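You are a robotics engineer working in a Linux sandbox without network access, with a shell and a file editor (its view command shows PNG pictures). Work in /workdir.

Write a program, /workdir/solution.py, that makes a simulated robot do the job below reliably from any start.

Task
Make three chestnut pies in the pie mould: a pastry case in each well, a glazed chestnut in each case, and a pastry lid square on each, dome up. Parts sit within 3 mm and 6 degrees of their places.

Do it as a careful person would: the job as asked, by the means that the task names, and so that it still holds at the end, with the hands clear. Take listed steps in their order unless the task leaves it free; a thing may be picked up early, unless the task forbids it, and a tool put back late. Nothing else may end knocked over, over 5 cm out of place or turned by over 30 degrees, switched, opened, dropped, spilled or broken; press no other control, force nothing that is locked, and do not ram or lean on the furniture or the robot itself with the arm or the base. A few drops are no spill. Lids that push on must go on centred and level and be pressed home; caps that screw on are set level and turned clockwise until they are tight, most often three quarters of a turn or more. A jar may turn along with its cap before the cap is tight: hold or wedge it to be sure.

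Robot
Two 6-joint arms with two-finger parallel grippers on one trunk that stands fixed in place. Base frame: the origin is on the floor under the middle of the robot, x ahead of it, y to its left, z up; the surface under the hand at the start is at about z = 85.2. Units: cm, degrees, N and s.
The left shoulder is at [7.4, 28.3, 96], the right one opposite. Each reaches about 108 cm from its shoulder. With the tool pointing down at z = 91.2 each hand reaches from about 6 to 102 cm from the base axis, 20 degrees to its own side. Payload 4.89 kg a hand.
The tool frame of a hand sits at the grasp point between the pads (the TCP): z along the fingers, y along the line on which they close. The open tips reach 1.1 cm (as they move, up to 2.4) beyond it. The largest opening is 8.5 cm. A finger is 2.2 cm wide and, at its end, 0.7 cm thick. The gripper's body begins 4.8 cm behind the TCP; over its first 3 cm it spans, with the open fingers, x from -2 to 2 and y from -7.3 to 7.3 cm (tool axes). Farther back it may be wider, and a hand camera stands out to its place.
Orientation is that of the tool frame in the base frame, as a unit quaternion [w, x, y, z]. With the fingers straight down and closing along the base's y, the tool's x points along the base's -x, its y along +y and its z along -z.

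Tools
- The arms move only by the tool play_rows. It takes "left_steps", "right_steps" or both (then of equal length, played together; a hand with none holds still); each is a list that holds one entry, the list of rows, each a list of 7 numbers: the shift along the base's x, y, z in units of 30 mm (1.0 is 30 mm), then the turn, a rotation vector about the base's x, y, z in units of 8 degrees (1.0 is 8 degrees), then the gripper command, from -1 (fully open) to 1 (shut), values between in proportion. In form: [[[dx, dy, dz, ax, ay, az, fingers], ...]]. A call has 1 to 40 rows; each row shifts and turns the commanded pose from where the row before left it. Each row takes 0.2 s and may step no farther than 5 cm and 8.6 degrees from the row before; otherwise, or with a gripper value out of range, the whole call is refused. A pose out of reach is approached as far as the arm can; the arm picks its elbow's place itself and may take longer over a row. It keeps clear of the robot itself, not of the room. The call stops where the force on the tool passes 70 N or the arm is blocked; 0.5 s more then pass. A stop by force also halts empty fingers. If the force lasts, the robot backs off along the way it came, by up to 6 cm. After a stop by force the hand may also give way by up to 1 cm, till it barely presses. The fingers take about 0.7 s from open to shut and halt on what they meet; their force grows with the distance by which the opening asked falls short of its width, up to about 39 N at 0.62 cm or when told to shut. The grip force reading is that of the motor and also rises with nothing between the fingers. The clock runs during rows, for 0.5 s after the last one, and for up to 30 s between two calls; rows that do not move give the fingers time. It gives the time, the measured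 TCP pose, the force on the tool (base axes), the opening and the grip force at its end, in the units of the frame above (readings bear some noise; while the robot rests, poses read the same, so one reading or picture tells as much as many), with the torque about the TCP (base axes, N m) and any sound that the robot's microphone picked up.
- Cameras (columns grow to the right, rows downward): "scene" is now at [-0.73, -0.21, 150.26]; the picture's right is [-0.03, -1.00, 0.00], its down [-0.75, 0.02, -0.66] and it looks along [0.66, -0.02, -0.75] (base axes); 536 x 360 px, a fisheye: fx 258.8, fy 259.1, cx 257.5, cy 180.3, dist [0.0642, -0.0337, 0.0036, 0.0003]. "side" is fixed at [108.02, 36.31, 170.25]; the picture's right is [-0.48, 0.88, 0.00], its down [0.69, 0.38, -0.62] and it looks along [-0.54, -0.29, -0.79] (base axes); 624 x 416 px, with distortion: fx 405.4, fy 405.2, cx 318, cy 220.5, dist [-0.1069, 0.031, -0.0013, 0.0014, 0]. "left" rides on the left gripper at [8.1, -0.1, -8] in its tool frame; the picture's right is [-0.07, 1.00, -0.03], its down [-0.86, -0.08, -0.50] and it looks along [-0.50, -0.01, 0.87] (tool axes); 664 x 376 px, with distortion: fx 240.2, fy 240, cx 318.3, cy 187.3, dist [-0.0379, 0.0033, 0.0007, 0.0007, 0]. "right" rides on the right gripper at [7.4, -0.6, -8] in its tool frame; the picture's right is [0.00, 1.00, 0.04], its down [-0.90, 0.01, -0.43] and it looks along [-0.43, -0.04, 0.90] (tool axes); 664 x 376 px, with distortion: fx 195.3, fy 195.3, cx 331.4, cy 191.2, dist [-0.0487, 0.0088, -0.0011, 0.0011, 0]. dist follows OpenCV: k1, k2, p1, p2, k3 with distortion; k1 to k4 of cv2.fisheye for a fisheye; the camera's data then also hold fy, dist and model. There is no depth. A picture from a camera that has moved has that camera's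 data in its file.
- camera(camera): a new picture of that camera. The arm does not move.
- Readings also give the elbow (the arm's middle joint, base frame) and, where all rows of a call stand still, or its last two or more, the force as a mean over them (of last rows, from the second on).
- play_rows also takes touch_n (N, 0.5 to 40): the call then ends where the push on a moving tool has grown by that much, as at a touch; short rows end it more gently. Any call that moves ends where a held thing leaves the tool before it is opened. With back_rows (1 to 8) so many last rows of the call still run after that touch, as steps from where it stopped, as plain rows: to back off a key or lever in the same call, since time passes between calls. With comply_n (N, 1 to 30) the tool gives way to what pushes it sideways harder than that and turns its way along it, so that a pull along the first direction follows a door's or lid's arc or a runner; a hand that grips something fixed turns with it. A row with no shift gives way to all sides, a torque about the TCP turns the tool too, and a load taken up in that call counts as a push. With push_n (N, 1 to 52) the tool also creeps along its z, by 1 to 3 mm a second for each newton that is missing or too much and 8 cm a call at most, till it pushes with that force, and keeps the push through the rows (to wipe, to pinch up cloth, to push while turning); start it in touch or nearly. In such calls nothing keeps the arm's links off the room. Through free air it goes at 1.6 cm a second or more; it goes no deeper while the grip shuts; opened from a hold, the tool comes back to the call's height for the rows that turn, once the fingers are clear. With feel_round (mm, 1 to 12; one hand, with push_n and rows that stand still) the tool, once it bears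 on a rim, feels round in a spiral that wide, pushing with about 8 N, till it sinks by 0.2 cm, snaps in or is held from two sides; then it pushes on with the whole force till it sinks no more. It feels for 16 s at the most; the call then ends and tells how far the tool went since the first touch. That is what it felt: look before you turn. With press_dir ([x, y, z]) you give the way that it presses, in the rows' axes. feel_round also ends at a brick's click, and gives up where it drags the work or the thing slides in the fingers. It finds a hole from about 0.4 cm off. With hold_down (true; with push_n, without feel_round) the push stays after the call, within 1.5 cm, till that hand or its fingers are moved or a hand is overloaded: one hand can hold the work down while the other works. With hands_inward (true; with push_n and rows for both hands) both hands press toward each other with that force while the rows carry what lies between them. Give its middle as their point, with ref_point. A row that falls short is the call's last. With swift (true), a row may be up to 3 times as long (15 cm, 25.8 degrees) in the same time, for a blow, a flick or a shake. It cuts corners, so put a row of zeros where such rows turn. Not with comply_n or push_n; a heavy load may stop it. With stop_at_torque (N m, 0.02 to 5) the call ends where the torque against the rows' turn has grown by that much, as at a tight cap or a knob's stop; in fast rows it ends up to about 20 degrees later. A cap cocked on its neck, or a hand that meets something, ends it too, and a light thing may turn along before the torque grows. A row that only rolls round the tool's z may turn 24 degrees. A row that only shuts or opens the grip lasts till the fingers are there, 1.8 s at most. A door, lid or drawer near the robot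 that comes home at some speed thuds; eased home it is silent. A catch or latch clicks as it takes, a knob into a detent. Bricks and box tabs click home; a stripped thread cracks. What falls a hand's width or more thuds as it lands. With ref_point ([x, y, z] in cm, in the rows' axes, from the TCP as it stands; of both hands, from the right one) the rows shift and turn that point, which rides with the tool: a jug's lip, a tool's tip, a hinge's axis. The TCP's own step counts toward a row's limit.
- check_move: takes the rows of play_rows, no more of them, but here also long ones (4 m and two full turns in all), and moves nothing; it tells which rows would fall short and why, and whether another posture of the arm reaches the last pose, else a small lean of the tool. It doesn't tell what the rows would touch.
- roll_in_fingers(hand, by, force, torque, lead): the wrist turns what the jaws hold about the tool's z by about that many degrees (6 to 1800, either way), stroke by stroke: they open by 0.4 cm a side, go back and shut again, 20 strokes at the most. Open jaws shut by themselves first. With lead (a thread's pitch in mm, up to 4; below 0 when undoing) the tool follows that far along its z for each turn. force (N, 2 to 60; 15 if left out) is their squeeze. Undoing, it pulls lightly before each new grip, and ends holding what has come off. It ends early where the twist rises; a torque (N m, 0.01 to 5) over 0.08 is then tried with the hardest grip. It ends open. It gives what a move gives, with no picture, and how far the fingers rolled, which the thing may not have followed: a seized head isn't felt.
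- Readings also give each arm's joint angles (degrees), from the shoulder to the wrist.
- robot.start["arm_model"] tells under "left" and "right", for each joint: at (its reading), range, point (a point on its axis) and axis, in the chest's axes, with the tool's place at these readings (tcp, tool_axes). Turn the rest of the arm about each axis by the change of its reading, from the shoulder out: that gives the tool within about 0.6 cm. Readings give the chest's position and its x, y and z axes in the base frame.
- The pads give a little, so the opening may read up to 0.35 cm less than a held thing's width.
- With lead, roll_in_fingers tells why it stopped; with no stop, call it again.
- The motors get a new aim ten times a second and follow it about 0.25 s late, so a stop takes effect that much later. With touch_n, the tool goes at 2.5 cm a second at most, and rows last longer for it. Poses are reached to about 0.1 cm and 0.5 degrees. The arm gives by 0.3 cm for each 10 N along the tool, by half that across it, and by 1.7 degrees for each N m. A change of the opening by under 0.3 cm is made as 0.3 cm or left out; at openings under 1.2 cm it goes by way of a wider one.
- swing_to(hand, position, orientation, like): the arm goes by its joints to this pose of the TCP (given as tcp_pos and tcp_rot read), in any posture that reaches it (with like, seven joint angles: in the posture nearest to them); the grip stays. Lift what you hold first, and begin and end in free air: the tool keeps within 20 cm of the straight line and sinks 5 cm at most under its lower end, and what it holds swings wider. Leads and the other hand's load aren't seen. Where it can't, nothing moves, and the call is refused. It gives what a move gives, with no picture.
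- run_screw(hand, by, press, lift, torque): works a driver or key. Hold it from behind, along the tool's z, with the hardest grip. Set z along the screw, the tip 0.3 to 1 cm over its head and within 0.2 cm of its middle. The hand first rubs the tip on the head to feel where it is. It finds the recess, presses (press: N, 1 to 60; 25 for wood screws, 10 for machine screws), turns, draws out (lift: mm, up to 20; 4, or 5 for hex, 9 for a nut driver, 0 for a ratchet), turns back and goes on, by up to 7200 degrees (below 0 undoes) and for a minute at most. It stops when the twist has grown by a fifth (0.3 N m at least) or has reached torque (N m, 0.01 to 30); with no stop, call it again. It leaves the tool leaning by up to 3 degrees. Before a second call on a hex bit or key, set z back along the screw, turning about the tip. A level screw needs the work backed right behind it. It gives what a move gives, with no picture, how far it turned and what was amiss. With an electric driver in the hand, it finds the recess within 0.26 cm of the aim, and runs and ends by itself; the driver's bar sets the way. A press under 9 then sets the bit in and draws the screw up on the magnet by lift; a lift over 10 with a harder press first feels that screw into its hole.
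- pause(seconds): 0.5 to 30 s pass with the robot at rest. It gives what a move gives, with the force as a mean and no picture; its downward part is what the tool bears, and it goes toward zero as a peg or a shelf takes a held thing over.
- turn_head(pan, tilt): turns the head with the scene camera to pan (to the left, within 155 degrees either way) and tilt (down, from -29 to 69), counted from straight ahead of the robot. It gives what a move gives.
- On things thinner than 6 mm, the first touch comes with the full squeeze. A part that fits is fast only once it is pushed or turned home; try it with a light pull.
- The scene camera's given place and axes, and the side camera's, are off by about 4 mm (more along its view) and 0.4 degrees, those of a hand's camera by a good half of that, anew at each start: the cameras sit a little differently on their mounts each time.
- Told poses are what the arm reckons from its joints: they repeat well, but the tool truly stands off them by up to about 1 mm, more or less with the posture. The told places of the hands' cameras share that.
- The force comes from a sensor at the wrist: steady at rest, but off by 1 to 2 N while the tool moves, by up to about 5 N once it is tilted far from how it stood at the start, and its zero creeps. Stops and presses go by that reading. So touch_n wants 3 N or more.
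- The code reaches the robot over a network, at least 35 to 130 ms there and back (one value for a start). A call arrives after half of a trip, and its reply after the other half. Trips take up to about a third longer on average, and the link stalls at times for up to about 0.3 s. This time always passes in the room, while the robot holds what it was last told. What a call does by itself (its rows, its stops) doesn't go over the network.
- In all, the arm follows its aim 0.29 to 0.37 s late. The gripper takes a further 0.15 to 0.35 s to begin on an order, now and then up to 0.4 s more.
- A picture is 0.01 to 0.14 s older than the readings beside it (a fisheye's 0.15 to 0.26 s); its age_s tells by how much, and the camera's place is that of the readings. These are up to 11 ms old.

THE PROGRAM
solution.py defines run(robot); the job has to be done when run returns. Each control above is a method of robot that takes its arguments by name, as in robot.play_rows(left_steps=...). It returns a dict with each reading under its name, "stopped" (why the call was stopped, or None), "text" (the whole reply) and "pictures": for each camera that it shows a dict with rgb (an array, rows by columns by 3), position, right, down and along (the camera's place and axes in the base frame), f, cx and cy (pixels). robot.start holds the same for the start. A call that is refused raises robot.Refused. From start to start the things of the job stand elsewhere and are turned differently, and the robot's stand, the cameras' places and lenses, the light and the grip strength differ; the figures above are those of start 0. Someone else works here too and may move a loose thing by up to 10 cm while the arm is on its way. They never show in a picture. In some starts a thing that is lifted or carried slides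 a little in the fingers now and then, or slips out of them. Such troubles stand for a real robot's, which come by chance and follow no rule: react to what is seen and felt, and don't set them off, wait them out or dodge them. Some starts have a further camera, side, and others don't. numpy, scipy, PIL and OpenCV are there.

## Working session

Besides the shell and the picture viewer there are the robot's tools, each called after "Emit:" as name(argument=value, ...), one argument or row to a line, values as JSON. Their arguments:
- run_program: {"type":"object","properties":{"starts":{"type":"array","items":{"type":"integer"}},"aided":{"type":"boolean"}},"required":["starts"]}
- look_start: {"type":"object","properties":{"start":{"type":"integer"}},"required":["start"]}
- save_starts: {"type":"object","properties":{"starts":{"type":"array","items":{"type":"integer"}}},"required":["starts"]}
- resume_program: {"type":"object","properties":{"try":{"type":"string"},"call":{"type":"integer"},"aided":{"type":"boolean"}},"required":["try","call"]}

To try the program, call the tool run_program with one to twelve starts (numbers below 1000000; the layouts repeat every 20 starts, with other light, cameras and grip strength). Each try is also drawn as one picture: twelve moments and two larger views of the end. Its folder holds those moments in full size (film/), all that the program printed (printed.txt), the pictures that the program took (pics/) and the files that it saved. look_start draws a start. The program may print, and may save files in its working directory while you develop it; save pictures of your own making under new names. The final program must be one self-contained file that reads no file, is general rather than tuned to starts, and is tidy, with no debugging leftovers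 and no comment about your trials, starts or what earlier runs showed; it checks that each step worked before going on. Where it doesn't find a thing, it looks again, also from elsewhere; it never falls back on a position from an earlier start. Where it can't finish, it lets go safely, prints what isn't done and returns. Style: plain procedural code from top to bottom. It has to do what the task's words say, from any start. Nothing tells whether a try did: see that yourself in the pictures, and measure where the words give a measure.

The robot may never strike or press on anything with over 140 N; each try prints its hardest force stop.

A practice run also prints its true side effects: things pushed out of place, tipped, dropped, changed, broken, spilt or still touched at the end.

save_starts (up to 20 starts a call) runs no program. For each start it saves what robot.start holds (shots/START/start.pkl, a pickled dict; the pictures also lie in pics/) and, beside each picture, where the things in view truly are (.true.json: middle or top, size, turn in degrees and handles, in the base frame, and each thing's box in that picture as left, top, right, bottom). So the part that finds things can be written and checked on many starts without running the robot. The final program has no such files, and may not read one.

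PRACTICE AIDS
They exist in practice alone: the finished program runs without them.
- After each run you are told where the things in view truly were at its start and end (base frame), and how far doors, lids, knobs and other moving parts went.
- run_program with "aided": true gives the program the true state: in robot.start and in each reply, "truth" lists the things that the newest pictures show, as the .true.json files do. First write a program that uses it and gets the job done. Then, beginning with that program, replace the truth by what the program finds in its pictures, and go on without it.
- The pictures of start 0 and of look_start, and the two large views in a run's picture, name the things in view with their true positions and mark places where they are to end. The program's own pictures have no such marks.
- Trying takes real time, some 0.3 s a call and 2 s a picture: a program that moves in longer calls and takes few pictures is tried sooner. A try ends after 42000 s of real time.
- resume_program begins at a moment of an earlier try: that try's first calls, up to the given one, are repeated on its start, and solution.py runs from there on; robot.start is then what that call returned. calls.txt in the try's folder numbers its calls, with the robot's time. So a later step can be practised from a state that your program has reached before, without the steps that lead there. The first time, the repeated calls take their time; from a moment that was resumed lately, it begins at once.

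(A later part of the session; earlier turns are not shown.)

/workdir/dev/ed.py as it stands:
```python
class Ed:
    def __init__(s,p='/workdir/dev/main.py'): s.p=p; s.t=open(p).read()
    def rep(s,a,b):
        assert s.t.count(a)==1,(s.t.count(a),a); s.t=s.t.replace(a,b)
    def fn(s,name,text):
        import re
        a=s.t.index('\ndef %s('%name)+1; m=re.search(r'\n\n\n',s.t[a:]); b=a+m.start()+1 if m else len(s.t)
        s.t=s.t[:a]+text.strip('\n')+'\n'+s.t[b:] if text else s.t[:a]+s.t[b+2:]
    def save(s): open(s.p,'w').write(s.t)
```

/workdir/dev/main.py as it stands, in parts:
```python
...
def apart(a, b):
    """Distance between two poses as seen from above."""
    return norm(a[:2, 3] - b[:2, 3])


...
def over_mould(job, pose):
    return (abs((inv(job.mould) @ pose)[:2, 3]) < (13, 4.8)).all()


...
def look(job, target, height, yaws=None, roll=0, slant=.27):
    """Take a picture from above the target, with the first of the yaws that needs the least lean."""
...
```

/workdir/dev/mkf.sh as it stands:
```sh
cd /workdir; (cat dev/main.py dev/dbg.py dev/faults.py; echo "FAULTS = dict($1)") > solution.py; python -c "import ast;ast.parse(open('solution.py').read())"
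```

```bash
cd /workdir && grep -v " track \| grip " runs/070_start538/log.txt | sed -n '/SURVEY  lid/,$p' | cut -c1-220 | sed -n 40,150p
```

```text
899    spot_parts lid -> [<61.10 38.09 87.61 y78.6 t0.6> o0.59 i0.88 s1.00, <57.92 22.18 86.73 y79.0 t3.4> o0.92 i0.25 s1.00, <59.61 30.20 86.68 y-11.1 t0.7> o0.89 i0.20 s1.00]
899    stray None
899 BRING  lid [(42 4 0.74)]
908   pic 104 bring
908    spot_parts lid -> [<42.34 4.04 84.70 y25.4 t0.3> o0.97 i0.99 s1.00]
910   pic 105 strays
910    spot_parts lid -> [<42.35 4.06 84.57 y25.4 t1.1> o0.98 i0.83 s1.00]
910    stray None
914   pic 106 inspect
914    inspect ('chestnut', 1) <0.14 0.02 0.80 y166.7 t0.0> 45 84.79 y8.4 t0.0> o0.73 i0.73 s1.00 TRUE [  0.2    0.04  -0.05 -10.5    0.  ]
914    check  -> True
914 PICK  lid way(left c0 <42.34 4.04 84.70 y25.4 t0.0> q270 lean0 w1) 
919   pic 107 pick
930    pick  -> True
930 PLACE  lid way(left c0 <42.34 4.04 84.70 y25.4 t0.0> q270 lean0 w1)
936   pic 108 place
936    in_hand <-0.01 0.05 -0.15 y-0.1 t0.5>  o0.90 i0.94 s0.68 5.33 1.3
942    STOP stopped in row 10 (left hand): the held thing left the tool; the comma [0.3, -0.4, 0.1] <59.70 30.07 90.16 y-11.8 t0.3> 5.27 0.3
944    STOP stopped in row 5 (left hand): the force on the tool changed by as much [-0.1, -0.2, -0.2] <59.69 30.07 90.17 y-11.8 t0.3> 5.27 0.4
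948    place  -> True
950   pic 109 inspect
950    inspect ('lid', 1) <-0.07 -0.03 3.30 y-0.1 t0.0> 6 87.42 y78.5 t0.8> o0.96 i0.93 s1.00 TRUE [-0.08 -0.12 -0.   -0.5   0.  ]
950    check  -> True
956   pic 110 overviews
956    spot_parts lid -> [<59.46 22.91 84.49 y76.0 t0.0> o0.76 i0.25 s1.00]
956 BRING  lid [(20 2 0.28)]
962   pic 111 bring
962    spot_parts lid -> []
964   pic 112 strays
964    stray None
964 BRING  lid [(58 22 1.00), (60 30 1.00), (61 38 1.00)]
969   pic 113 bring
969    spot_parts lid -> [<59.51 29.90 87.76 y78.3 t0.8> o0.66 i0.97 s1.00, <57.95 22.12 86.73 y-12.1 t4.2> o0.91 i0.25 s1.00]
971   pic 114 strays
971    spot_parts lid -> [<59.56 30.03 87.60 y-11.3 t0.8> o0.56 i0.91 s1.00, <61.11 38.02 87.62 y-11.6 t0.3> o0.57 i0.88 s1.00, <57.86 22.15 86.93 y-11.6 t2.8> o0.87 i0.25 s1.00]
971    stray None
971 BRING  lid [(60 30 1.00), (61 38 1.00)]
980   pic 115 bring
980    spot_parts lid -> [<61.25 38.16 87.40 y-11.5 t0.5> o0.71 i0.98 s1.00, <59.58 30.42 87.97 y78.4 t2.1> o0.67 i0.94 s1.00]
982   pic 116 strays
982    spot_parts lid -> [<61.20 38.15 87.50 y78.4 t0.4> o0.73 i0.88 s1.00, <59.52 30.24 87.87 y-11.9 t1.2> o0.69 i0.89 s1.00, <57.92 22.26 86.91 y-10.7 t4.2> o0.78 i0.22 s1.00]
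982    stray None
982 BRING  lid [(60 30 1.00)]
991   pic 117 bring
991    spot_parts lid -> [<61.18 38.04 87.56 y78.4 t0.5> o0.69 i0.98 s1.00, <59.61 30.08 87.56 y78.5 t1.1> o0.68 i0.98 s1.00, <58.01 22.12 86.55 y77.7 t2.5> o0.81 i0.29 s1.00]
993   pic 118 strays
993    spot_parts lid -> [<59.59 30.08 87.54 y78.1 t0.7> o0.67 i0.87 s1.00, <61.16 38.10 87.52 y-11.2 t0.4> o0.55 i0.87 s1.00, <57.94 22.16 86.71 y-11.0 t3.6> o0.95 i0.34 s1.00]
993    stray None
1002   pic 119 overviews
1002    spot_parts lid -> [<35.10 59.21 84.49 y47.4 t0.0> o0.98 i0.75 s1.00]
1002 BRING  lid [(35 59 0.78), (65 -6 0.13)]
1006   pic 120 bring
1006    spot_parts lid -> [<35.12 59.15 84.60 y47.6 t0.6> o0.99 i0.99 s1.00]
1008   pic 121 strays
1008    spot_parts lid -> [<35.11 59.13 84.59 y47.5 t0.3> o0.97 i0.91 s1.00]
1008    stray None
1013   pic 122 inspect
1013    inspect ('chestnut', 0) <0.07 0.00 0.80 y4.7 t0.0> 6 84.79 y82.6 t0.0> o0.80 i0.80 s1.00 TRUE [ 0.04 -0.02 -0.05 -3.58  0.  ]
1013    check  -> True
1013 PICK  lid way(left c0 <35.12 59.15 84.60 y47.6 t0.0> q0 lean0 w0) 
1018   pic 123 pick
1028    pick  -> True
1028 PLACE  lid way(left c0 <35.12 59.15 84.60 y47.6 t0.0> q0 lean0 w0)
1037 FAULT <52.92 27.64 92.03 y9.3 t0.2>
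1043 PUT_BACK  lid
1048 PRINT trouble: a lid slipped out of the fingers
1048    place  -> False
1048 REVIEW  lid
1050   pic 124 inspect
1050    inspect ('lid', 0) None 1 86.67 y79.3 t5.2> o0.95 i0.41 s1.00 TRUE None
1050    check  -> False
1052   pic 125 inspect
1052    inspect ('lid', 1) <-0.08 -0.02 3.30 y-0.2 t0.0> 9 87.43 y78.5 t0.8> o0.97 i0.93 s1.00 TRUE [-0.08 -0.12 -0.   -0.52  0.  ]
1052    check  -> True
1054   pic 126 inspect
1054    inspect ('lid', 2) <-0.03 0.04 3.30 y-0.1 t0.0> 5 87.36 y78.4 t0.5> o0.99 i0.93 s1.00 TRUE [-0.04  0.02 -0.   -0.53  0.  ]
1054    check  -> True
1054 BRING  lid [(65 -6 0.13), (53 28 2.00), (60 30 3.00)]
1056   pic 127 bring
1056    spot_parts lid -> [<59.62 30.07 87.52 y78.3 t1.1> o0.68 i0.98 s1.00, <61.19 38.04 87.49 y-11.6 t0.4> o0.63 i0.98 s1.00, <50.11 32.26 86.63 y10.6 t13.6> o0.50 i0.80 s0.65, <58.01 22.10 86.52 y77.9 t1.6> o0.83 i0.2
1058   pic 128 strays
1058    spot_parts lid -> [<59.56 30.09 87.59 y-11.9 t0.7> o0.69 i0.86 s1.00, <61.14 38.09 87.57 y-11.2 t0.5> o0.57 i0.88 s1.00, <57.88 22.21 86.92 y79.1 t5.2> o0.90 i0.38 s1.00, <50.11 32.47 86.86 y8.7 t9.3> o0.41 i0.85
1058    stray None
1067   pic 129 inspect
1067    inspect ('chestnut', 0) <0.09 0.01 0.80 y1.3 t0.0> 4 84.79 y76.6 t0.0> o0.74 i0.74 s1.00 TRUE [ 0.04 -0.01 -0.05 -3.65  0.  ]
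1067    check  -> True
1067 PICK  lid way(left c1 <50.11 32.26 86.63 y10.6 t13.6> q0 lean0 w0) 
1071   pic 130 pick
1071    pick  -> False
1071 BRING  lid [(65 -6 0.13), (53 28 2.00), (50 32 2.00), (60 30 3.00)]
1074   pic 131 bring
1074    spot_parts lid -> [<59.60 30.07 87.54 y78.3 t1.0> o0.68 i0.98 s1.00, <61.16 38.04 87.54 y-11.7 t0.5> o0.66 i0.98 s1.00, <50.09 32.32 86.42 y10.7 t12.5> o0.46 i0.84 s0.68, <57.96 22.17 86.64 y-12.3 t3.2> o0.74 i0.
1076   pic 132 strays
1076    spot_parts lid -> [<59.60 30.08 87.53 y-11.9 t1.0> o0.68 i0.89 s1.00, <61.11 38.06 87.62 y78.5 t0.3> o0.57 i0.89 s1.00, <50.13 32.46 86.91 y8.8 t10.0> o0.41 i0.87 s1.00, <57.90 22.19 86.81 y78.8 t4.0> o0.95 i0.31
1076    stray None
1085   pic 133 inspect
1085    inspect ('chestnut', 0) <-0.01 0.01 0.80 y-10.7 t0.0> 9 84.79 y67.9 t0.0> o0.85 i0.85 s1.00 TRUE [ 0.04 -0.01 -0.05 -3.65  0.  ]
1085    check  -> True
1085 PICK  lid way(left c1 <50.09 32.32 86.42 y10.7 t12.5> q0 lean0 w0) 
1088   pic 134 pick
1088    pick  -> False
1088 BRING  lid [(65 -6 0.13), (53 28 2.00), (50 32 2.00), (60 30 3.00)]
1092   pic 135 bring
1092    spot_parts lid -> [<59.62 30.08 87.51 y78.2 t0.7> o0.67 i0.98 s1.00, <61.19 38.08 87.50 y-11.5 t0.4> o0.66 i0.98 s1.00, <50.12 32.34 86.44 y10.8 t12.4> o0.44 i0.85 s0.68, <57.99 22.14 86.55 y77.8 t2.8> o0.79 i0.3
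1094   pic 136 strays
1094    spot_parts lid -> [<59.58 30.11 87.57 y-11.5 t0.4> o0.68 i0.88 s1.00, <61.12 38.09 87.63 y78.4 t0.2> o0.56 i0.88 s1.00, <50.13 32.49 86.86 y8.6 t9.6> o0.41 i0.87 s1.00, <57.90 22.22 86.87 y79.2 t4.9> o0.89 i0.33 
1094    stray <49.95 32.64 85.99 y0.0 t0.0>
1094    stray None
1094 SURVEY  lid <49.95 32.64 85.99 y0.0 t0.0> [B, B, B, B, B, B, B, B]
1102   pic 137 survey
1107   pic 138 survey
```

```bash
cd /workdir && python - <<'EOF'
import sys; sys.path.insert(0,'dev')
from ed import Ed
e=Ed()
e.rep('''np.zeros(6), [.25])):
        return False
''','''np.zeros(6), [.25])):
        job.failed_grips.append(hand)
        return False
''')
e.rep('''    shot = look(job, spot.pose, 21)
''','''    failures = sum(apart(spot.pose, failed) < 4 for failed in job.failed_grips)
    shot = look(job, spot.pose, 21, roll=(0, 70, -70)[failures % 3])
''')
e.rep('''    way = min(ways, key=lambda way: way.cost + .3 * apart(way.pose, spot.pose) - 100 * over_mould(job, way.pose),
              default=None)
''','''    # A part far from the picture's middle gets a look of its own first.
    way = min((way for way in ways if apart(way.pose, spot.pose) < 8 or over_mould(job, way.pose)), default=None,
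              key=lambda way: way.cost + .3 * apart(way.pose, spot.pose) - 100 * over_mould(job, way.pose))
''')
e.save()
EOF
awk 'length>120' dev/main.py; python -m pyflakes dev/main.py 2>/dev/null; sh dev/mkf.sh "lid=2, tilted=0.3"
```

```text
(no output)
```

Emit:
run_program(
  starts=[557,558,541,546],
  aided=true,
)

```text
start 557: the program ran to its end; ended at 709 s after 443 calls; force stops 0; side effects: none; picture: runs/071_start557/film.png
truly, at the start (base frame, cm): pie mould middle [69.1, -10.9, 85.5], turned -132.0 degrees; pastry case middle [79.3, 23.1, 85.8], turned -53.0 degrees; glazed chestnut middle [52.8, -7.0, 85.9], turned 95.0 degrees; pastry lid middle [43.5, -14.9, 85.9], turned 129.0 degrees; pastry case middle [68.8, 6.2, 85.8], turned -49.0 degrees; glazed chestnut middle [51.3, 0.3, 85.9], turned 114.0 degrees; pastry lid middle [50.1, -22.2, 85.9], turned 43.0 degrees; pastry case middle [85.0, 1.1, 86.4], turned -11.0 degrees; glazed chestnut middle [48.4, -6.5, 85.9], turned -49.0 degrees; pastry lid middle [57.9, -26.9, 85.9], turned -47.0 degrees; green board middle [51.4, -22.8, 84.7], turned 51.0 degrees; shallow chestnut dish middle [51.7, -3.6, 85.2], turned 38.0 degrees; small pan support middle [92.7, -22.3, 87.0], turned 60.0 degrees; large pan support middle [93.0, -41.8, 87.1], turned 36.0 degrees; blue board middle [80.9, 7.5, 84.7], turned 44.0 degrees
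truly, at the end (base frame, cm): pie mould middle [69.1, -10.9, 85.5], turned -132.0 degrees; pastry case middle [69.1, -11.0, 86.2], turned -132.0 degrees; glazed chestnut middle [74.7, -4.7, 86.2], turned 44.0 degrees; pastry lid middle [63.7, -17.1, 88.6], turned 48.0 degrees; pastry case middle [63.7, -17.1, 86.2], turned -42.0 degrees; glazed chestnut middle [69.0, -10.9, 86.2], turned 47.0 degrees; pastry lid middle [74.8, -4.9, 88.6], turned 48.0 degrees; pastry case middle [74.8, -4.9, 86.2], turned -42.0 degrees; glazed chestnut middle [63.7, -17.0, 86.2], turned -132.0 degrees; pastry lid middle [69.2, -11.0, 88.6], turned 138.0 degrees
truly, parts that move: scale power button slides from 0 (shut) to 2 (open) mm: -0 at the start, -0 to -0 on the way, -0 at the end; scale tare button slides from 0 (shut) to 2 (open) mm: -0 at the start, -0 to -0 on the way, -0 at the end
M ca C F ca ca / ch D ch D ch N N N ch D ch N N N ch N N N / li li DROP [a lid slipped out of fin] / !check !check li li li drop [a lid slipped out of fin] / !check li li /
OK 0.11 0.11 0.27 | 0.08 0.11 0.17/y-4 | 0.10 0.14 0.27 | 89 pics

start 558: the program ran to its end; ended at 771 s after 451 calls; force stops 0; side effects: none; picture: runs/071_start558/film.png
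truly, at the start (base frame, cm): pie mould middle [59.6, 30.1, 85.2], turned -101.0 degrees; pastry case middle [54.8, 53.7, 86.1], turned -26.0 degrees; glazed chestnut middle [43.9, 18.8, 85.6], turned 149.0 degrees; pastry lid middle [42.3, 4.0, 85.6], turned 25.0 degrees; pastry case middle [46.1, 40.7, 85.5], turned -2.0 degrees; glazed chestnut middle [43.1, 25.6, 85.6], turned -136.0 degrees; pastry lid middle [35.1, 59.1, 85.6], turned -132.0 degrees; pastry case middle [50.4, 3.9, 86.1], turned 102.0 degrees; glazed chestnut middle [39.9, 20.3, 85.6], turned -121.0 degrees; pastry lid middle [60.8, 2.4, 85.6], turned 166.0 degrees; blue board middle [44.1, 55.5, 84.4], turned 86.0 degrees; green board middle [50.4, 3.9, 84.4], turned 79.0 degrees; shallow chestnut dish middle [41.8, 22.1, 84.9], turned 69.0 degrees; kitchen scale middle [58.1, 72.3, 85.2], turned 140.0 degrees; scale tare button middle [56.7, 77.8, 85.8], slid to -0.0 (shut 0.0, open 0.2); scale power button middle [64.7, 72.3, 85.8], slid to -0.0 (shut 0.0, open 0.2)
truly, at the end (base frame, cm): pie mould middle [59.6, 30.1, 85.2], turned -101.0 degrees; pastry case middle [61.2, 38.1, 85.9], turned -102.0 degrees; glazed chestnut middle [58.0, 22.2, 85.9], turned 78.0 degrees; pastry lid middle [59.6, 30.1, 88.3], turned 78.0 degrees; pastry case middle [59.6, 30.1, 85.9], turned -12.0 degrees; glazed chestnut middle [59.6, 30.2, 85.9], turned -111.0 degrees; pastry lid middle [58.0, 22.1, 88.3], turned 168.0 degrees; pastry case middle [58.0, 22.1, 85.9], turned 78.0 degrees; glazed chestnut middle [61.2, 38.1, 85.9], turned -105.0 degrees; pastry lid middle [61.2, 38.1, 88.3], turned 168.0 degrees; blue board middle [44.1, 55.5, 84.4], turned 86.0 degrees; kitchen scale middle [58.1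, 72.3, 85.2], turned 140.0 degrees; scale tare button middle [56.7, 77.8, 85.8], slid to -0.0 (shut 0.0, open 0.2); scale power button middle [64.7, 72.3, 85.8], slid to -0.0 (shut 0.0, open 0.2)
truly, parts that move: scale tare button slides from 0 (shut) to 2 (open) mm: -0 at the start, -0 to -0 on the way, -0 at the end; scale power button slides from 0 (shut) to 2 (open) mm: -0 at the start, -0 to -0 on the way, -0 at the end
M ca C F ca ca / ch N N ch D ch N N ch D ch N N / li li drop [a lid slipped out of fin] / !check !check li li drop [a lid slipped out of fin] / !check !check li S(t29 true t30 d0.1) U(c-1 l25 r0) li li li li li li li /
OK 0.07 0.05 0.07 | 0.15 0.11/y-10 0.07/y-4 | 0.04 0.00 0.04 | 100 pics

start 541: the program ran to its end; ended at 992 s after 566 calls; force stops 0; side effects: none; picture: runs/071_start541/film.png
truly, at the start (base frame, cm): pie mould middle [71.3, -10.0, 86.5], turned -132.0 degrees; pastry case middle [74.4, 30.5, 87.3], turned 53.0 degrees; glazed chestnut middle [62.4, 5.6, 87.0], turned 79.0 degrees; pastry lid middle [75.8, 21.8, 86.9], turned 26.0 degrees; pastry case middle [87.0, 22.7, 87.2], turned -105.0 degrees; glazed chestnut middle [58.9, 7.8, 87.0], turned 48.0 degrees; pastry lid middle [54.8, -25.5, 86.9], turned 149.0 degrees; pastry case middle [81.9, 14.2, 87.5], turned 87.0 degrees; glazed chestnut middle [56.2, 2.2, 87.0], turned -124.0 degrees; pastry lid middle [88.8, 10.9, 86.9], turned -24.0 degrees; blue board middle [51.2, -18.2, 85.7], turned 19.0 degrees; shallow chestnut dish middle [58.4, 5.2, 86.3], turned 62.0 degrees; green board middle [82.1, 16.7, 85.7], turned 39.0 degrees
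truly, at the end (base frame, cm): pie mould middle [71.3, -10.0, 86.5], turned -132.0 degrees; pastry case middle [65.9, -16.0, 87.3], turned 48.0 degrees; glazed chestnut middle [65.8, -15.9, 87.3], turned 45.0 degrees; pastry lid middle [65.9, -16.1, 89.6], turned -42.0 degrees; pastry case middle [76.9, -4.0, 87.3], turned -131.0 degrees; glazed chestnut middle [71.3, -9.9, 87.3], turned 52.0 degrees; pastry lid middle [71.3, -10.0, 89.6], turned 48.0 degrees; pastry case middle [71.2, -9.9, 87.3], turned 48.0 degrees; glazed chestnut middle [76.9, -3.9, 87.3], turned -134.0 degrees; pastry lid middle [76.8, -3.9, 89.6], turned -132.0 degrees
truly, parts that move: scale power button slides from 0 (shut) to 2 (open) mm: -0 at the start, -0 to -0 on the way, -0 at the end; scale tare button slides from 0 (shut) to 2 (open) mm: -0 at the start, -0 to -0 on the way, -0 at the end
M ca C F ca ca [a case slipped out of fi] / !check ca / ch D ch D ch ch N N ch N N N N / li drop [a lid slipped out of fin] / !check !check !check li li drop [a lid slipped out of fin] / !check !check !check li S(t1 true t0 d0.1) U(c2 l0 r0) li li li li li U(c2 l0 r0) !check li li slip [a lid slipped out of fin] / !check li li A /
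OK 0.14 0.15 0.14 | 0.11 0.11/y4 0.19 | 0.02 0.00 0.10 | 117 pics

start 546: the program ran to its end; ended at 881 s after 538 calls; force stops 0; side effects: none; picture: runs/071_start546/film.png
truly, at the start (base frame, cm): pie mould middle [53.5, 31.3, 85.3], turned -99.0 degrees; pastry case middle [26.5, 54.9, 86.0], turned 121.0 degrees; glazed chestnut middle [35.8, 34.8, 85.8], turned -73.0 degrees; pastry lid middle [34.0, 8.6, 85.7], turned 21.0 degrees; pastry case middle [37.9, 55.5, 86.3], turned 123.0 degrees; glazed chestnut middle [29.2, 37.1, 85.8], turned 15.0 degrees; pastry lid middle [42.8, 8.3, 85.7], turned 119.0 degrees; pastry case middle [49.2, 55.5, 86.3], turned -102.0 degrees; glazed chestnut middle [31.5, 33.0, 85.8], turned -97.0 degrees; pastry lid middle [53.8, 7.4, 85.7], turned 2.0 degrees; green board middle [44.0, 8.0, 84.5], turned 91.0 degrees; shallow chestnut dish middle [32.3, 36.9, 85.0], turned 97.0 degrees; blue board middle [42.7, 56.8, 84.5], turned 85.0 degrees; scale power button middle [57.7, 65.0, 86.0], slid to -0.0 (shut 0.0, open 0.2)
truly, at the end (base frame, cm): pie mould middle [53.5, 31.3, 85.3], turned -99.0 degrees; pastry case middle [53.7, 31.4, 86.1], turned 81.0 degrees; glazed chestnut middle [54.8, 39.5, 86.1], turned -100.0 degrees; pastry lid middle [52.3, 23.2, 88.4], turned 81.0 degrees; pastry case middle [52.3, 23.3, 86.1], turned 81.0 degrees; glazed chestnut middle [53.6, 31.3, 86.1], turned -100.0 degrees; pastry lid middle [53.5, 31.4, 88.4], turned 172.0 degrees; pastry case middle [54.7, 39.4, 86.1], turned 171.0 degrees; glazed chestnut middle [52.2, 23.3, 86.1], turned -101.0 degrees; pastry lid middle [54.8, 39.4, 88.4], turned -9.0 degrees; blue board middle [42.7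, 56.8, 84.5], turned 85.0 degrees; scale power button middle [57.7, 65.0, 86.0], slid to -0.0 (shut 0.0, open 0.2); kitchen scale middle [54.1, 70.5, 85.3], turned 83.0 degrees; shallow chestnut dish middle [32.3, 36.9, 85.0], turned 97.0 degrees; scale tare button middle [58.0, 74.7, 86.0], slid to -0.0 (shut 0.0, open 0.2)
truly, parts that move: scale power button slides from 0 (shut) to 2 (open) mm: -0 at the start, -0 to -0 on the way, -0 at the end; scale tare button slides from 0 (shut) to 2 (open) mm: -0 at the start, -0 to -0 on the way, -0 at the end
M ca C F ca ca ca ca ca ca ca ca ca ca ca / ch D ch ch N N N ch D ch N N / li DROP [a lid slipped out of fin] / !check !check !check li S(t29 true t29 d0.1) U(c-0 l15 r0) li li li li drop [a lid slipped out of fin] / !check !check li li S(t25 true t25 d0.1) U(c-1 l10 r0) li li A A li li /
OK 0.12 0.23 0.06 | 0.14 0.11 0.13 | 0.03 0.10 0.07 | 123 pics
```

```bash
cd /workdir && cp dev/main.py solution.py && wc -l solution.py && python -c "import ast;ast.parse(open('solution.py').read())" && cat dev/chk.py && sed -n 1,330p solution.py
```

```text
1254 solution.py
import sys, numpy as np
# line: start mx my yaw, then x y for case, chestnut, lid three times
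for l in sys.stdin:
    v=list(map(float,l.split()))
    if not v: continue
    m=np.array(v[1:3]); P=np.array(v[4:]).reshape(9,2)-m
    def err(yaw):
        a=np.radians(yaw); W=np.outer((-8.2,0,8.2),(np.cos(a),np.sin(a)))
        return np.linalg.norm(P[:,None]-W,axis=2).min(1)
    e=min((err(v[3]+d) for d in np.linspace(-.5,.5,11)),key=lambda e:(e**2).sum()).reshape(3,3).T
    print(int(v[0]),*['%s %s'%(k,' '.join('%.2f'%x for x in r)) for k,r in zip(('case','nut','lid'),e)],'max %.2f'%e.max())
"""Make three chestnut pies in the pie mould: the cases, then the chestnuts, then the lids.

Poses are 4 x 4 matrices in the base frame (cm, degrees); a thing's origin is the middle of its
underside. Things are spotted by colour and measured by fitting their shape to the picture's edges.
"""
from itertools import product
from types import SimpleNamespace as Record

import cv2
import numpy as np
from numpy.linalg import inv, norm
from scipy.ndimage import binary_propagation, convolve1d
from scipy.spatial.transform import Rotation


# ---------------------------------------------------------------- geometry

def frame(shift=(0, 0, 0), turn=(0, 0, 0)):
    pose = np.eye(4)
    pose[:3, :3] = Rotation.from_rotvec(turn, degrees=True).as_matrix()
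    pose[:3, 3] = shift
    return pose


def spin(yaw):
    return frame(turn=(0, 0, yaw))


def raised(pose, by):
    return frame((0, 0, by)) @ pose


def turn_of(pose):
    return Rotation.from_matrix(pose[:3, :3]).as_rotvec(degrees=True)


def yaw_of(pose):
    return np.degrees(np.arctan2(pose[1, 0] - pose[0, 1], pose[0, 0] + pose[1, 1]))


def tilt_of(pose):
    return np.degrees(np.arccos(np.clip(pose[2, 2], -1, 1)))


def levelled(pose):
    return frame(pose[:3, 3]) @ spin(yaw_of(pose))


def apart(a, b):
    """Distance between two poses as seen from above."""
    return norm(a[:2, 3] - b[:2, 3])


def wrap(angle, period=360):
    return (angle + period / 2) % period - period / 2


def placed(pose, points):
    return np.asarray(points, float) @ pose[:3, :3].T + pose[:3, 3]


def moved(pose, shape):
    return [(placed(pose, points), tint) for points, tint in shape]


def ring(half_x, half_y, corner, z):
    """Points round a level rectangle with rounded corners."""
    angle = np.radians(np.arange(4)[:, None] * 90 + np.linspace(0, 90, 7))
    x = np.array([[1], [-1], [-1], [1]]) * (half_x - corner) + corner * np.cos(angle)
    y = np.array([[1], [1], [-1], [-1]]) * (half_y - corner) + corner * np.sin(angle)
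    return np.c_[x.ravel(), y.ravel(), np.full(x.size, z)]


def squares(*levels):
    """A body of rounded squares, each given as half width, corner radius and height."""
    return np.vstack([ring(half, half, corner, z) for half, corner, z in levels])


SLICES = -1.37, -1.25, -.94, -.5, .03, .61, 1.11, 1.43


def skin(places, angles):
    """Points on a chestnut, at these places along y (toward its tip) and at these angles round y."""
    angle, y = np.meshgrid(np.radians(angles), places)
    half = np.interp(y, SLICES, (.56, 1, 1.35, 1.5, 1.45, 1.18, .79, .33))
    points = np.dstack([half * np.cos(angle), y, .83 * half * np.sin(angle)])
    return np.maximum(placed(frame((0, 0, .82), (0, 9, 0)), points), (-np.inf, -np.inf, 0))


# ---------------------------------------------------------------- the things and the robot

# A shape is a list of convex bodies, each with the tint that sets it off from what is around it.
# The first is the thing's outline, the others are marks within it.
DARK, WARM, RED, PALE, ANY = range(5)
WELL_PITCH, MOULD_TOP, CASE_HEIGHT = 8.2, 2.2, 2.9
RIM = (2.79, .84, 2.4), (2.8, .84, 2.81), (2.71, .74, CASE_HEIGHT)
MOUTH = squares((2.25, .64, CASE_HEIGHT)), DARK
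SLIT = (.63, -.1, 1.8), (1.51, -.1, 1.62), (1.51, .1, 1.62), (.63, .1, 1.8)
SLITS = [(placed(spin(yaw), SLIT), DARK) for yaw in (45, 135, 225, 315)]
LID = squares((2.67, .9, 0), (2.82, .9, .32), (2.8, .8, .64), (1.45, .8, 1.42), (.65, .5, 1.78))
CROWN, CROWN_RADIUS = (-.08, -.27, 1.55), .91
LEAD = (.5, .2, 0)  # a chestnut rocks to one side as it lands, so it is let go this far to the other
SHAPES = {
    'mould': [(ring(12.47, 4.29, .8, MOULD_TOP), ANY)],
    'well': [(squares((2.71, .81, MOULD_TOP)), DARK)],
    'dish': [(squares((6.9, 6.89, 1.7)), ANY)],
    'case': [(squares((2.04, .58, 0), *RIM), WARM), MOUTH],
    'seated case': [(squares((2.64, .6, 1.8), *RIM), PALE), MOUTH],
    'lid': [(LID, WARM), *SLITS],
    'seated lid': [(LID, PALE), *SLITS],
    'chestnut': [(np.vstack(skin(SLICES, range(0, 360, 15))), RED)],
}

# wide, shut: the openings for going round a part and for holding it.
# Heights on the part: waist, where it is widest; grip, of the fingertips.
# Heights over the counter: seat and carry, of its underside; floor, the lowest for the fingertips.
# hover: how far over its seat it is let go, so that the hand doesn't jolt what lies under it.
# aside: how far toward the camera it is held to be measured, so that no pastry shows behind its edges.
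# bulge: the share of a squeeze by which it swells the other two ways.
# good: the misfit under which it is left as it lies.
# patch: how clearly its colour must stand out; yaws: the turns from which fits set out.
PARTS = {
    'case': Record(width=5.6, wide=6.6, shut=5.25, waist=2.6, grip=1.9, seat=.4, carry=5, floor=2.3,
                   hover=0, aside=0, bulge=.2, good=.16, patch=.5, yaws=(0, 30, 60)),
    'chestnut': Record(width=2.9, wide=3.6, shut=2.65, waist=.8, grip=.6, seat=.8, carry=4.8, floor=3.42,
                       hover=0, aside=0, bulge=0, good=.12, patch=.58, yaws=range(0, 360, 30)),
    'lid': Record(width=5.6, wide=6.6, shut=5.25, waist=.32, grip=.02, seat=3.3, carry=5.9, floor=3.38,
                  hover=.28, aside=2.3, bulge=.5, good=.18, patch=.5, yaws=(0, 30, 60)),
}
LEEWAY, FAIR, TOLERANCE, UPRIGHT = .07, .23, .3, 25
COUNTER_GUESS = 85.2

SIDE = {'left': 1, 'right': -1}
DOWN = np.diag([-1.0, 1, -1, 1])
OPEN, REACH, OUT_OF_REACH = 8.5, 81, 1000
QUARTERS = (0, 90, 180, 270)
LEANS = range(-25, 26, 5)


def body_of(kind, pose=np.eye(4)):
    return placed(pose, SHAPES[kind][0][0])


def tip(gap):
    """How far the fingertips reach beyond the TCP at this opening."""
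    return np.sqrt(5.75 ** 2 - (gap / 2 - .55) ** 2) - 3.27


def fingertips(tool, gap):
    return placed(tool, [(x, side * (gap / 2 + y), tip(gap))
                         for side in (-1, 1) for x in (-1.1, 0, 1.1) for y in (0, .7)])


def posture(hand, tool):
    """The arm's stretch, the wrist's twist and height, and the direction in which the arm points."""
    wrist = tool[:3, 3] - 24.2 * tool[:3, 2] - (6, 42 * SIDE[hand], 96)
    heading = np.arctan2(wrist[1], wrist[0]) + SIDE[hand] * np.arcsin(min(1, 13.4 / norm(wrist[:2])))
    outward = np.array([np.cos(heading), np.sin(heading), 0])
    link = np.cross(tool[:3, 2], (-outward[1], outward[0], 0))
    wrist -= 10 * link / norm(link)
    return Record(stretch=np.hypot(wrist @ outward, wrist[2]), height=wrist[2], outward=outward,
                  twist=abs(wrap(yaw_of(tool @ DOWN) - np.degrees(heading))))


def effort(hand, tool):
    arm = posture(hand, raised(tool, 3.5))
    barred = arm.stretch > REACH or arm.twist > 140 or arm.height < 6 or abs(yaw_of(tool @ DOWN)) > 165
    return OUT_OF_REACH * barred + .3 * max(0, arm.stretch - 72, 22 - arm.stretch) + (arm.twist / 100) ** 2


# ---------------------------------------------------------------- pictures

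def project(shot, points):
    seen = placed(inv(shot.eye), points)
    x, y = (seen[..., axis] / np.maximum(seen[..., 2], 1e-3) for axis in (0, 1))
    lens, k, r2 = shot.lens, shot.lens['dist'], x * x + y * y
    if lens.get('model') == 'fisheye':
        r = np.sqrt(r2) + 1e-9
        gain = np.arctan(r) * np.polyval([*k[3::-1], 1], np.arctan(r) ** 2) / r
        u, v = x * gain, y * gain
    else:
        gain = np.polyval([k[4], k[1], k[0], 1], np.minimum(r2, 6))
        u = x * gain + (r2 < 6) * (2 * k[2] * x * y + k[3] * (r2 + 2 * x * x))
        v = y * gain + (r2 < 6) * (2 * k[3] * x * y + k[2] * (r2 + 2 * y * y))
    return np.stack([lens['f'] * u + lens['cx'], lens['fy'] * v + lens['cy']], -1).astype(np.float32)


def sample(image, pixels):
    return cv2.remap(image, pixels.astype(np.float32), None, cv2.INTER_LINEAR)


def hide(shot, points):
    """Leave what lies behind this convex body out of all measurements."""
    pixels = np.clip(project(shot, points), -3000, 3000).round().astype(np.int32)
    cv2.fillConvexPoly(shot.free, cv2.convexHull(pixels), 0)


def without(shot, bodies):
    """A copy of the shot with these bodies, and a little around them, hidden."""
    view = Record(**{**vars(shot), 'free': shot.free.copy()})
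    for body in bodies:
        hide(view, body + .08 * (body - body.mean(0)))
    return view


def hide_gripper(shot, tool, gap):
    pad = 1.25, [(-.12, .12), (.85, .12), (1.55, -.6), (1.55, -4.4), (-.12, -4.4)]
    links = 2.1, [(.3, -3.8), (2.4, -3.6), (4, -6), (3, -9), (-2.5, -9)]
    for side in (-1, 1):
        for half, corners in (pad, links):
            hide(shot, placed(tool, [(x, side * (gap / 2 + y), tip(gap) + z)
                                     for x in (-half, half) for y, z in corners]))
    hide(shot, placed(tool, np.vstack([ring(2.2, 5, 1, -4.8), ring(3.9, 4.5, 3, -7.8)])))


def develop(picture):
    """A map for each tint, counted from the bright counter's colour."""
    eye = np.eye(4)
    eye[:3] = np.transpose([picture[key] for key in ('right', 'down', 'along', 'position')])
    rgb = cv2.GaussianBlur(np.asarray(picture['rgb'], np.float32), (0, 0), .6)
    maps = np.log(rgb + 12) @ np.float32([[-1, -1, -1], [3, 0, -3], [3, -4, 1], [3.2, .2, -2.8]]).T / 3
    unclipped = maps[rgb.max(2) < 245]
    maps -= np.median(unclipped[unclipped[:, DARK] <= np.percentile(unclipped[:, DARK], 30)], 0)
    # Bright pastry overflows the red channel; give back the red that it lacks there.
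    maps[..., WARM] -= np.clip((rgb[..., 0] - 220) / 10, 0, 1) * np.minimum(maps[..., RED], 0)
    return Record(eye=eye, lens=picture, rgb=rgb, maps=cv2.split(maps), free=np.ones(rgb.shape[:2], np.float32))


# ---------------------------------------------------------------- measuring

WIDE = (1, .8, .6, .45, .3, .22, .16, .16)
NARROW = WIDE[3:]


def edges(shot, body, tint, window):
    """For points round the body's outline, find the picture's edge within window cm across it."""
    rim = cv2.convexHull(project(shot, body), returnPoints=False)[:, 0]
    loop = body[np.r_[rim, rim[0]]]
    run = np.r_[0, np.cumsum(norm(np.diff(project(shot, loop), axis=0), axis=1))]
    length = norm(np.diff(loop, axis=0), axis=1).sum()
    stations = np.linspace(0, run[-1], int(np.clip(6 * length, 4, 30 + 1.8 * length)), endpoint=False)
    points = np.transpose([np.interp(stations, run, column) for column in loop.T])
    pixels = project(shot, points)
    along = np.roll(pixels, -1, 0) - np.roll(pixels, 1, 0)
    normal = along[:, ::-1] * (1, -1) / (norm(along, axis=1)[:, None] + 1e-9)
    normal *= np.sign(np.sum(normal * (pixels - pixels.mean(0))))
    slope = np.sum((project(shot, points[:, None] + .05 * np.eye(3)) - pixels[:, None]) * normal[:, None], 2) / .05

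    span = np.clip(window * norm(slope, axis=1), 1.6, 24)
    steps = np.arange(-int(2 * span.max()) - 4, int(2 * span.max()) + 5) / 2
    lines = pixels[:, None] + steps[:, None] * normal[:, None]
    free = sample(shot.free, lines) > .99
    colour, tinted = (convolve1d(sample(image, lines), (.25, .5, .25), 0, mode='wrap')
                      for image in (shot.rgb, shot.maps[DARK if tint == ANY else tint]))
    drop = (tinted[:, 1:-5] - tinted[:, 5:-1]) * (free[:, 1:-5] & free[:, 5:-1]) / .08
    if tint == ANY:
        drop = abs(drop)

    # The tint tells which edge is meant; the plain colours, which blur evenly, tell where it lies.
    change = colour[:, :-4] - colour[:, 4:]
    steep = norm(change - .85 * (tint in (WARM, RED, PALE)) * change.mean(2, keepdims=True), axis=2)
    before, here, after, steps = steep[:, :-2], steep[:, 1:-1], steep[:, 2:], steps[3:-3]
    offside = (steps / span[:, None]) ** 2
    merit = np.sqrt(np.clip(drop, 0, 4)) * (here >= before) * (here > after) * (1 - offside / 1.5) * (offside < 1)
    pick = np.arange(len(points)), merit.argmax(1)
    miss = steps[pick[1]] + np.clip((after - before)[pick] / (4 * (2 * here - before - after)[pick] + 1e-9), -.25, .25)
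    weight = np.clip(1.5 * drop[pick] - .3, 0, 1) * (merit[pick] > 0) * np.clip(1 - (miss / span) ** 2, 0, 1) ** 2
    return Record(points=points, slope=slope, miss=miss, weight=weight, seen=free[:, free.shape[1] // 2 + 3])


def faces(shot, mark):
    """Whether a flat mark is turned toward the camera."""
    normal = np.cross(mark[len(mark) // 4] - mark[0], mark[len(mark) // 2] - mark[0])
    view = shot.eye[:3, 3] - mark.mean(0)
    return normal @ view > .4 * norm(normal) * norm(view)


def fit(shots, shape, guess, slack, windows=WIDE):
    """Move the shape from the guess onto the edges in the shots.

    slack tells how far it is likely to shift along and turn about its own axes; six more numbers
    let the camera shift and turn on its mount as well. outer and inner are the shares of the
    outline and of the marks that found an edge, seen is the share of the outline in view.
    """
    slack = np.asarray(slack) + 1e-4
    change, pose, eyes = np.zeros(len(slack)), guess, [shot.eye for shot in shots]
    for window in windows:
        stiffness, pull = np.diag(slack ** -2), -change / slack ** 2
        tally = np.zeros((len(shape), 3))
        for shot in shots:
            movers = [(1, pose), (-1, shot.eye)][:len(slack) // 6]
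            for index, (body, tint) in enumerate(moved(pose, shape)):
                if tint == DARK and not faces(shot, body):
                    continue
                edge = edges(shot, body, tint, window)
                effect = np.hstack([sign * lever @ mover[:3, :3] for sign, mover in movers for lever in
                                    (edge.slope, np.radians(np.cross(edge.points - mover[:3, 3], edge.slope)))])
                weight = edge.weight / (12 * window) ** 2
                stiffness += effect.T @ (effect * weight[:, None])
                pull += effect.T @ (edge.miss * weight)
                tally[index] += edge.weight[edge.seen].sum(), edge.seen.sum(), len(edge.seen)
        change += np.linalg.solve(stiffness, pull)
        pose = guess @ frame(change[:3], change[3:6])
        mount = frame(change[6:9], change[9:]) if len(slack) > 6 else np.eye(4)
        for shot, eye in zip(shots, eyes):
            shot.eye = eye @ mount
    outline, marks = tally[0], tally[1:].sum(0)
    outer = outline[0] / max(1, outline[1])
    inner = marks[0] / max(1, marks[1]) if marks[2] else outer * (1 if len(shape) == 1 else .8)
    return Record(pose=pose, mount=mount, outer=outer, inner=inner, seen=outline[1] / outline[2])


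def quality(found):
    return found.outer + found.inner


def sure(found):
    return found.outer > .45 and found.inner > .6 and found.seen > .6


def grain(shot, chestnut):
    """How clearly the stripes run toward the tip, if a chestnut lies so; its outline hardly tells."""
    points = placed(chestnut, skin(np.linspace(-.9, .9, 19), range(0, 181, 3)))
    outward, view = points - placed(chestnut, (0, -.3, .6)), shot.eye[:3, 3] - points
    pixels = project(shot, points)
    facing = np.sum(outward * view, 2) > .55 * norm(outward, axis=2) * norm(view, axis=2)
    stripes = np.sign(convolve1d(sample(shot.maps[DARK], pixels), (1, 1, -4, 1, 1)))
    stripes *= facing & (sample(shot.free, pixels) > .99)
    return np.sum(stripes.sum(0) ** 2 / np.maximum(1, abs(stripes).sum(0))) / max(1, abs(stripes).sum())
```

```bash
cd /workdir && ls runs | tail -10; ls runs/071_start557; tail -60 runs/071_start557/log.txt
```

```text
070_start528
070_start534
070_start535
070_start537
070_start538
070_start539
071_start541
071_start546
071_start557
071_start558
calls.txt
film
film.png
log.txt
pics
printed.txt
solution.py
644 PRINT trouble: a lid slipped out of the fingers
644    place  -> False
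644 REVIEW  lid
646   pic 74 inspect
646    track True <69.16 -10.98 84.34 y48.2 t0.0> o0.75 i0.89 s1.00
646    inspect ('lid', 0) None 3 87.05 y48.9 t9.5> o0.86 i0.29 s1.00 TRUE None
646    check  -> False
648   pic 75 inspect
648    track True <69.20 -10.97 84.31 y48.2 t0.0> o0.86 i0.88 s1.00
648    inspect ('lid', 1) <-0.01 -0.01 3.30 y-0.2 t0.0> 3 87.77 y48.2 t0.8> o0.94 i0.92 s1.00 TRUE [-0.01 -0.14 -0.   -0.2   0.  ]
648    check  -> True
649   pic 76 inspect
649    track True <69.21 -11.03 84.25 y48.2 t0.0> o0.89 i0.86 s0.94
649    inspect ('lid', 2) <0.07 -0.08 3.30 y90.5 t0.0>  87.69 y138.7 t0.6> o0.99 i0.94 s1.00 TRUE [ 0.07 -0.25 -0.   -0.22  0.  ]
649    check  -> True
649 BRING  lid [(27 -32 0.20), (55 -15 2.00), (69 -11 3.00)]
651   pic 77 bring
651    spot_parts lid -> [<69.08 -10.92 87.98 y48.1 t1.0> o0.90 i0.97 s1.00, <74.43 -4.98 88.17 y48.8 t0.6> o0.76 i0.96 s1.00, <63.70 -17.16 86.83 y48.7 t1.7> o0.83 i0.29 s1.00]
653   pic 78 strays
653    spot_parts lid -> [<69.06 -10.84 87.93 y48.2 t0.3> o0.74 i0.88 s1.00, <74.56 -4.77 87.92 y49.4 t0.6> o0.67 i0.80 s1.00, <51.53 -14.56 86.32 y41.5 t4.6> o0.40 i0.95 s1.00, <63.67 -17.01 87.00 y49.2 t2.3> o0.82 i0.10 s1.00]
653    stray None
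653 BRING  lid [(27 -32 0.20), (55 -15 2.00)]
661   pic 79 bring
661    spot_parts lid -> [<51.08 -15.11 84.85 y41.6 t8.4> o0.94 i0.98 s1.00]
663   pic 80 strays
663    spot_parts lid -> [<51.09 -15.06 84.80 y41.7 t7.9> o0.96 i0.92 s1.00]
663    stray None
665   pic 81 inspect
665    track True <69.16 -10.94 84.34 y48.2 t0.0> o0.73 i0.89 s1.00
665    inspect ('chestnut', 0) <0.04 -0.02 0.80 y-175.8 t0.0> 7 85.08 y-5.4 t0.0> o0.82 i0.82 s1.00 TRUE [ 0.05 -0.04 -0.05 -0.21  0.  ]
665    check  -> True
665 PICK  lid way(left c2 <51.08 -15.11 84.85 y41.6 t8.4> q0 lean0 w0) 
671   pic 82 pick
673    grip 6.60 6.62 0.1 [1.3, -0.3, 0.6] <51.33 -14.85 90.88 y41.6 t8.5> err [0.05 0.03 0.  ]
680    grip 5.25 5.29 1.7 [1.1, -0.9, 1.0] <51.23 -14.85 86.94 y41.5 t8.7> err [-0.04  0.03  0.05]
680    pick  -> True
680 PLACE  lid way(left c2 <51.08 -15.11 84.85 y41.6 t8.4> q0 lean0 w0)
686   pic 83 place
686    in_hand <0.01 -0.02 -0.09 y0.2 t0.7>  o0.99 i0.94 s0.67 5.29 1.4
686    track True <69.17 -10.91 84.36 y48.2 t0.0> o0.65 i0.76 s0.66
694    grip 6.60 6.55 0.1 [1.2, -0.8, -0.3] <63.69 -17.01 90.10 y-41.8 t0.7> err [0.02 0.02 0.04]
696    place  -> True
697   pic 84 inspect
697    track True <69.15 -10.95 84.35 y48.2 t0.0> o0.80 i0.90 s1.00
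697    inspect ('lid', 0) <0.01 -0.05 3.30 y0.1 t0.0> 4 87.77 y48.5 t0.9> o0.94 i0.93 s1.00 TRUE [-0.02 -0.1  -0.   -0.21  0.  ]
697    check  -> True
697 REVIEW  lid
698   pic 85 inspect
698    track True <69.14 -10.94 84.35 y48.2 t0.0> o0.81 i0.90 s1.00
698    inspect ('lid', 0) <0.02 -0.05 3.30 y0.0 t0.0> 2 87.76 y48.4 t0.9> o0.95 i0.93 s1.00 TRUE [-0.02 -0.11 -0.   -0.21  0.  ]
698    check  -> True
699   pic 86 inspect
699    track True <69.18 -10.99 84.30 y48.2 t0.0> o0.89 i0.95 s1.00
699    inspect ('lid', 1) <-0.00 -0.00 3.30 y-0.2 t0.0> 5 87.75 y48.2 t0.8> o0.94 i0.92 s1.00 TRUE [-0.01 -0.14 -0.   -0.2   0.  ]
699    check  -> True
701   pic 87 inspect
701    track True <69.23 -11.00 84.26 y48.2 t0.0> o0.88 i0.92 s0.93
701    inspect ('lid', 2) <0.08 -0.08 3.30 y90.5 t0.0>  87.68 y138.8 t0.6> o0.99 i0.93 s1.00 TRUE [ 0.07 -0.26 -0.   -0.25  0.  ]
701    check  -> True
709   pic 88 run
```

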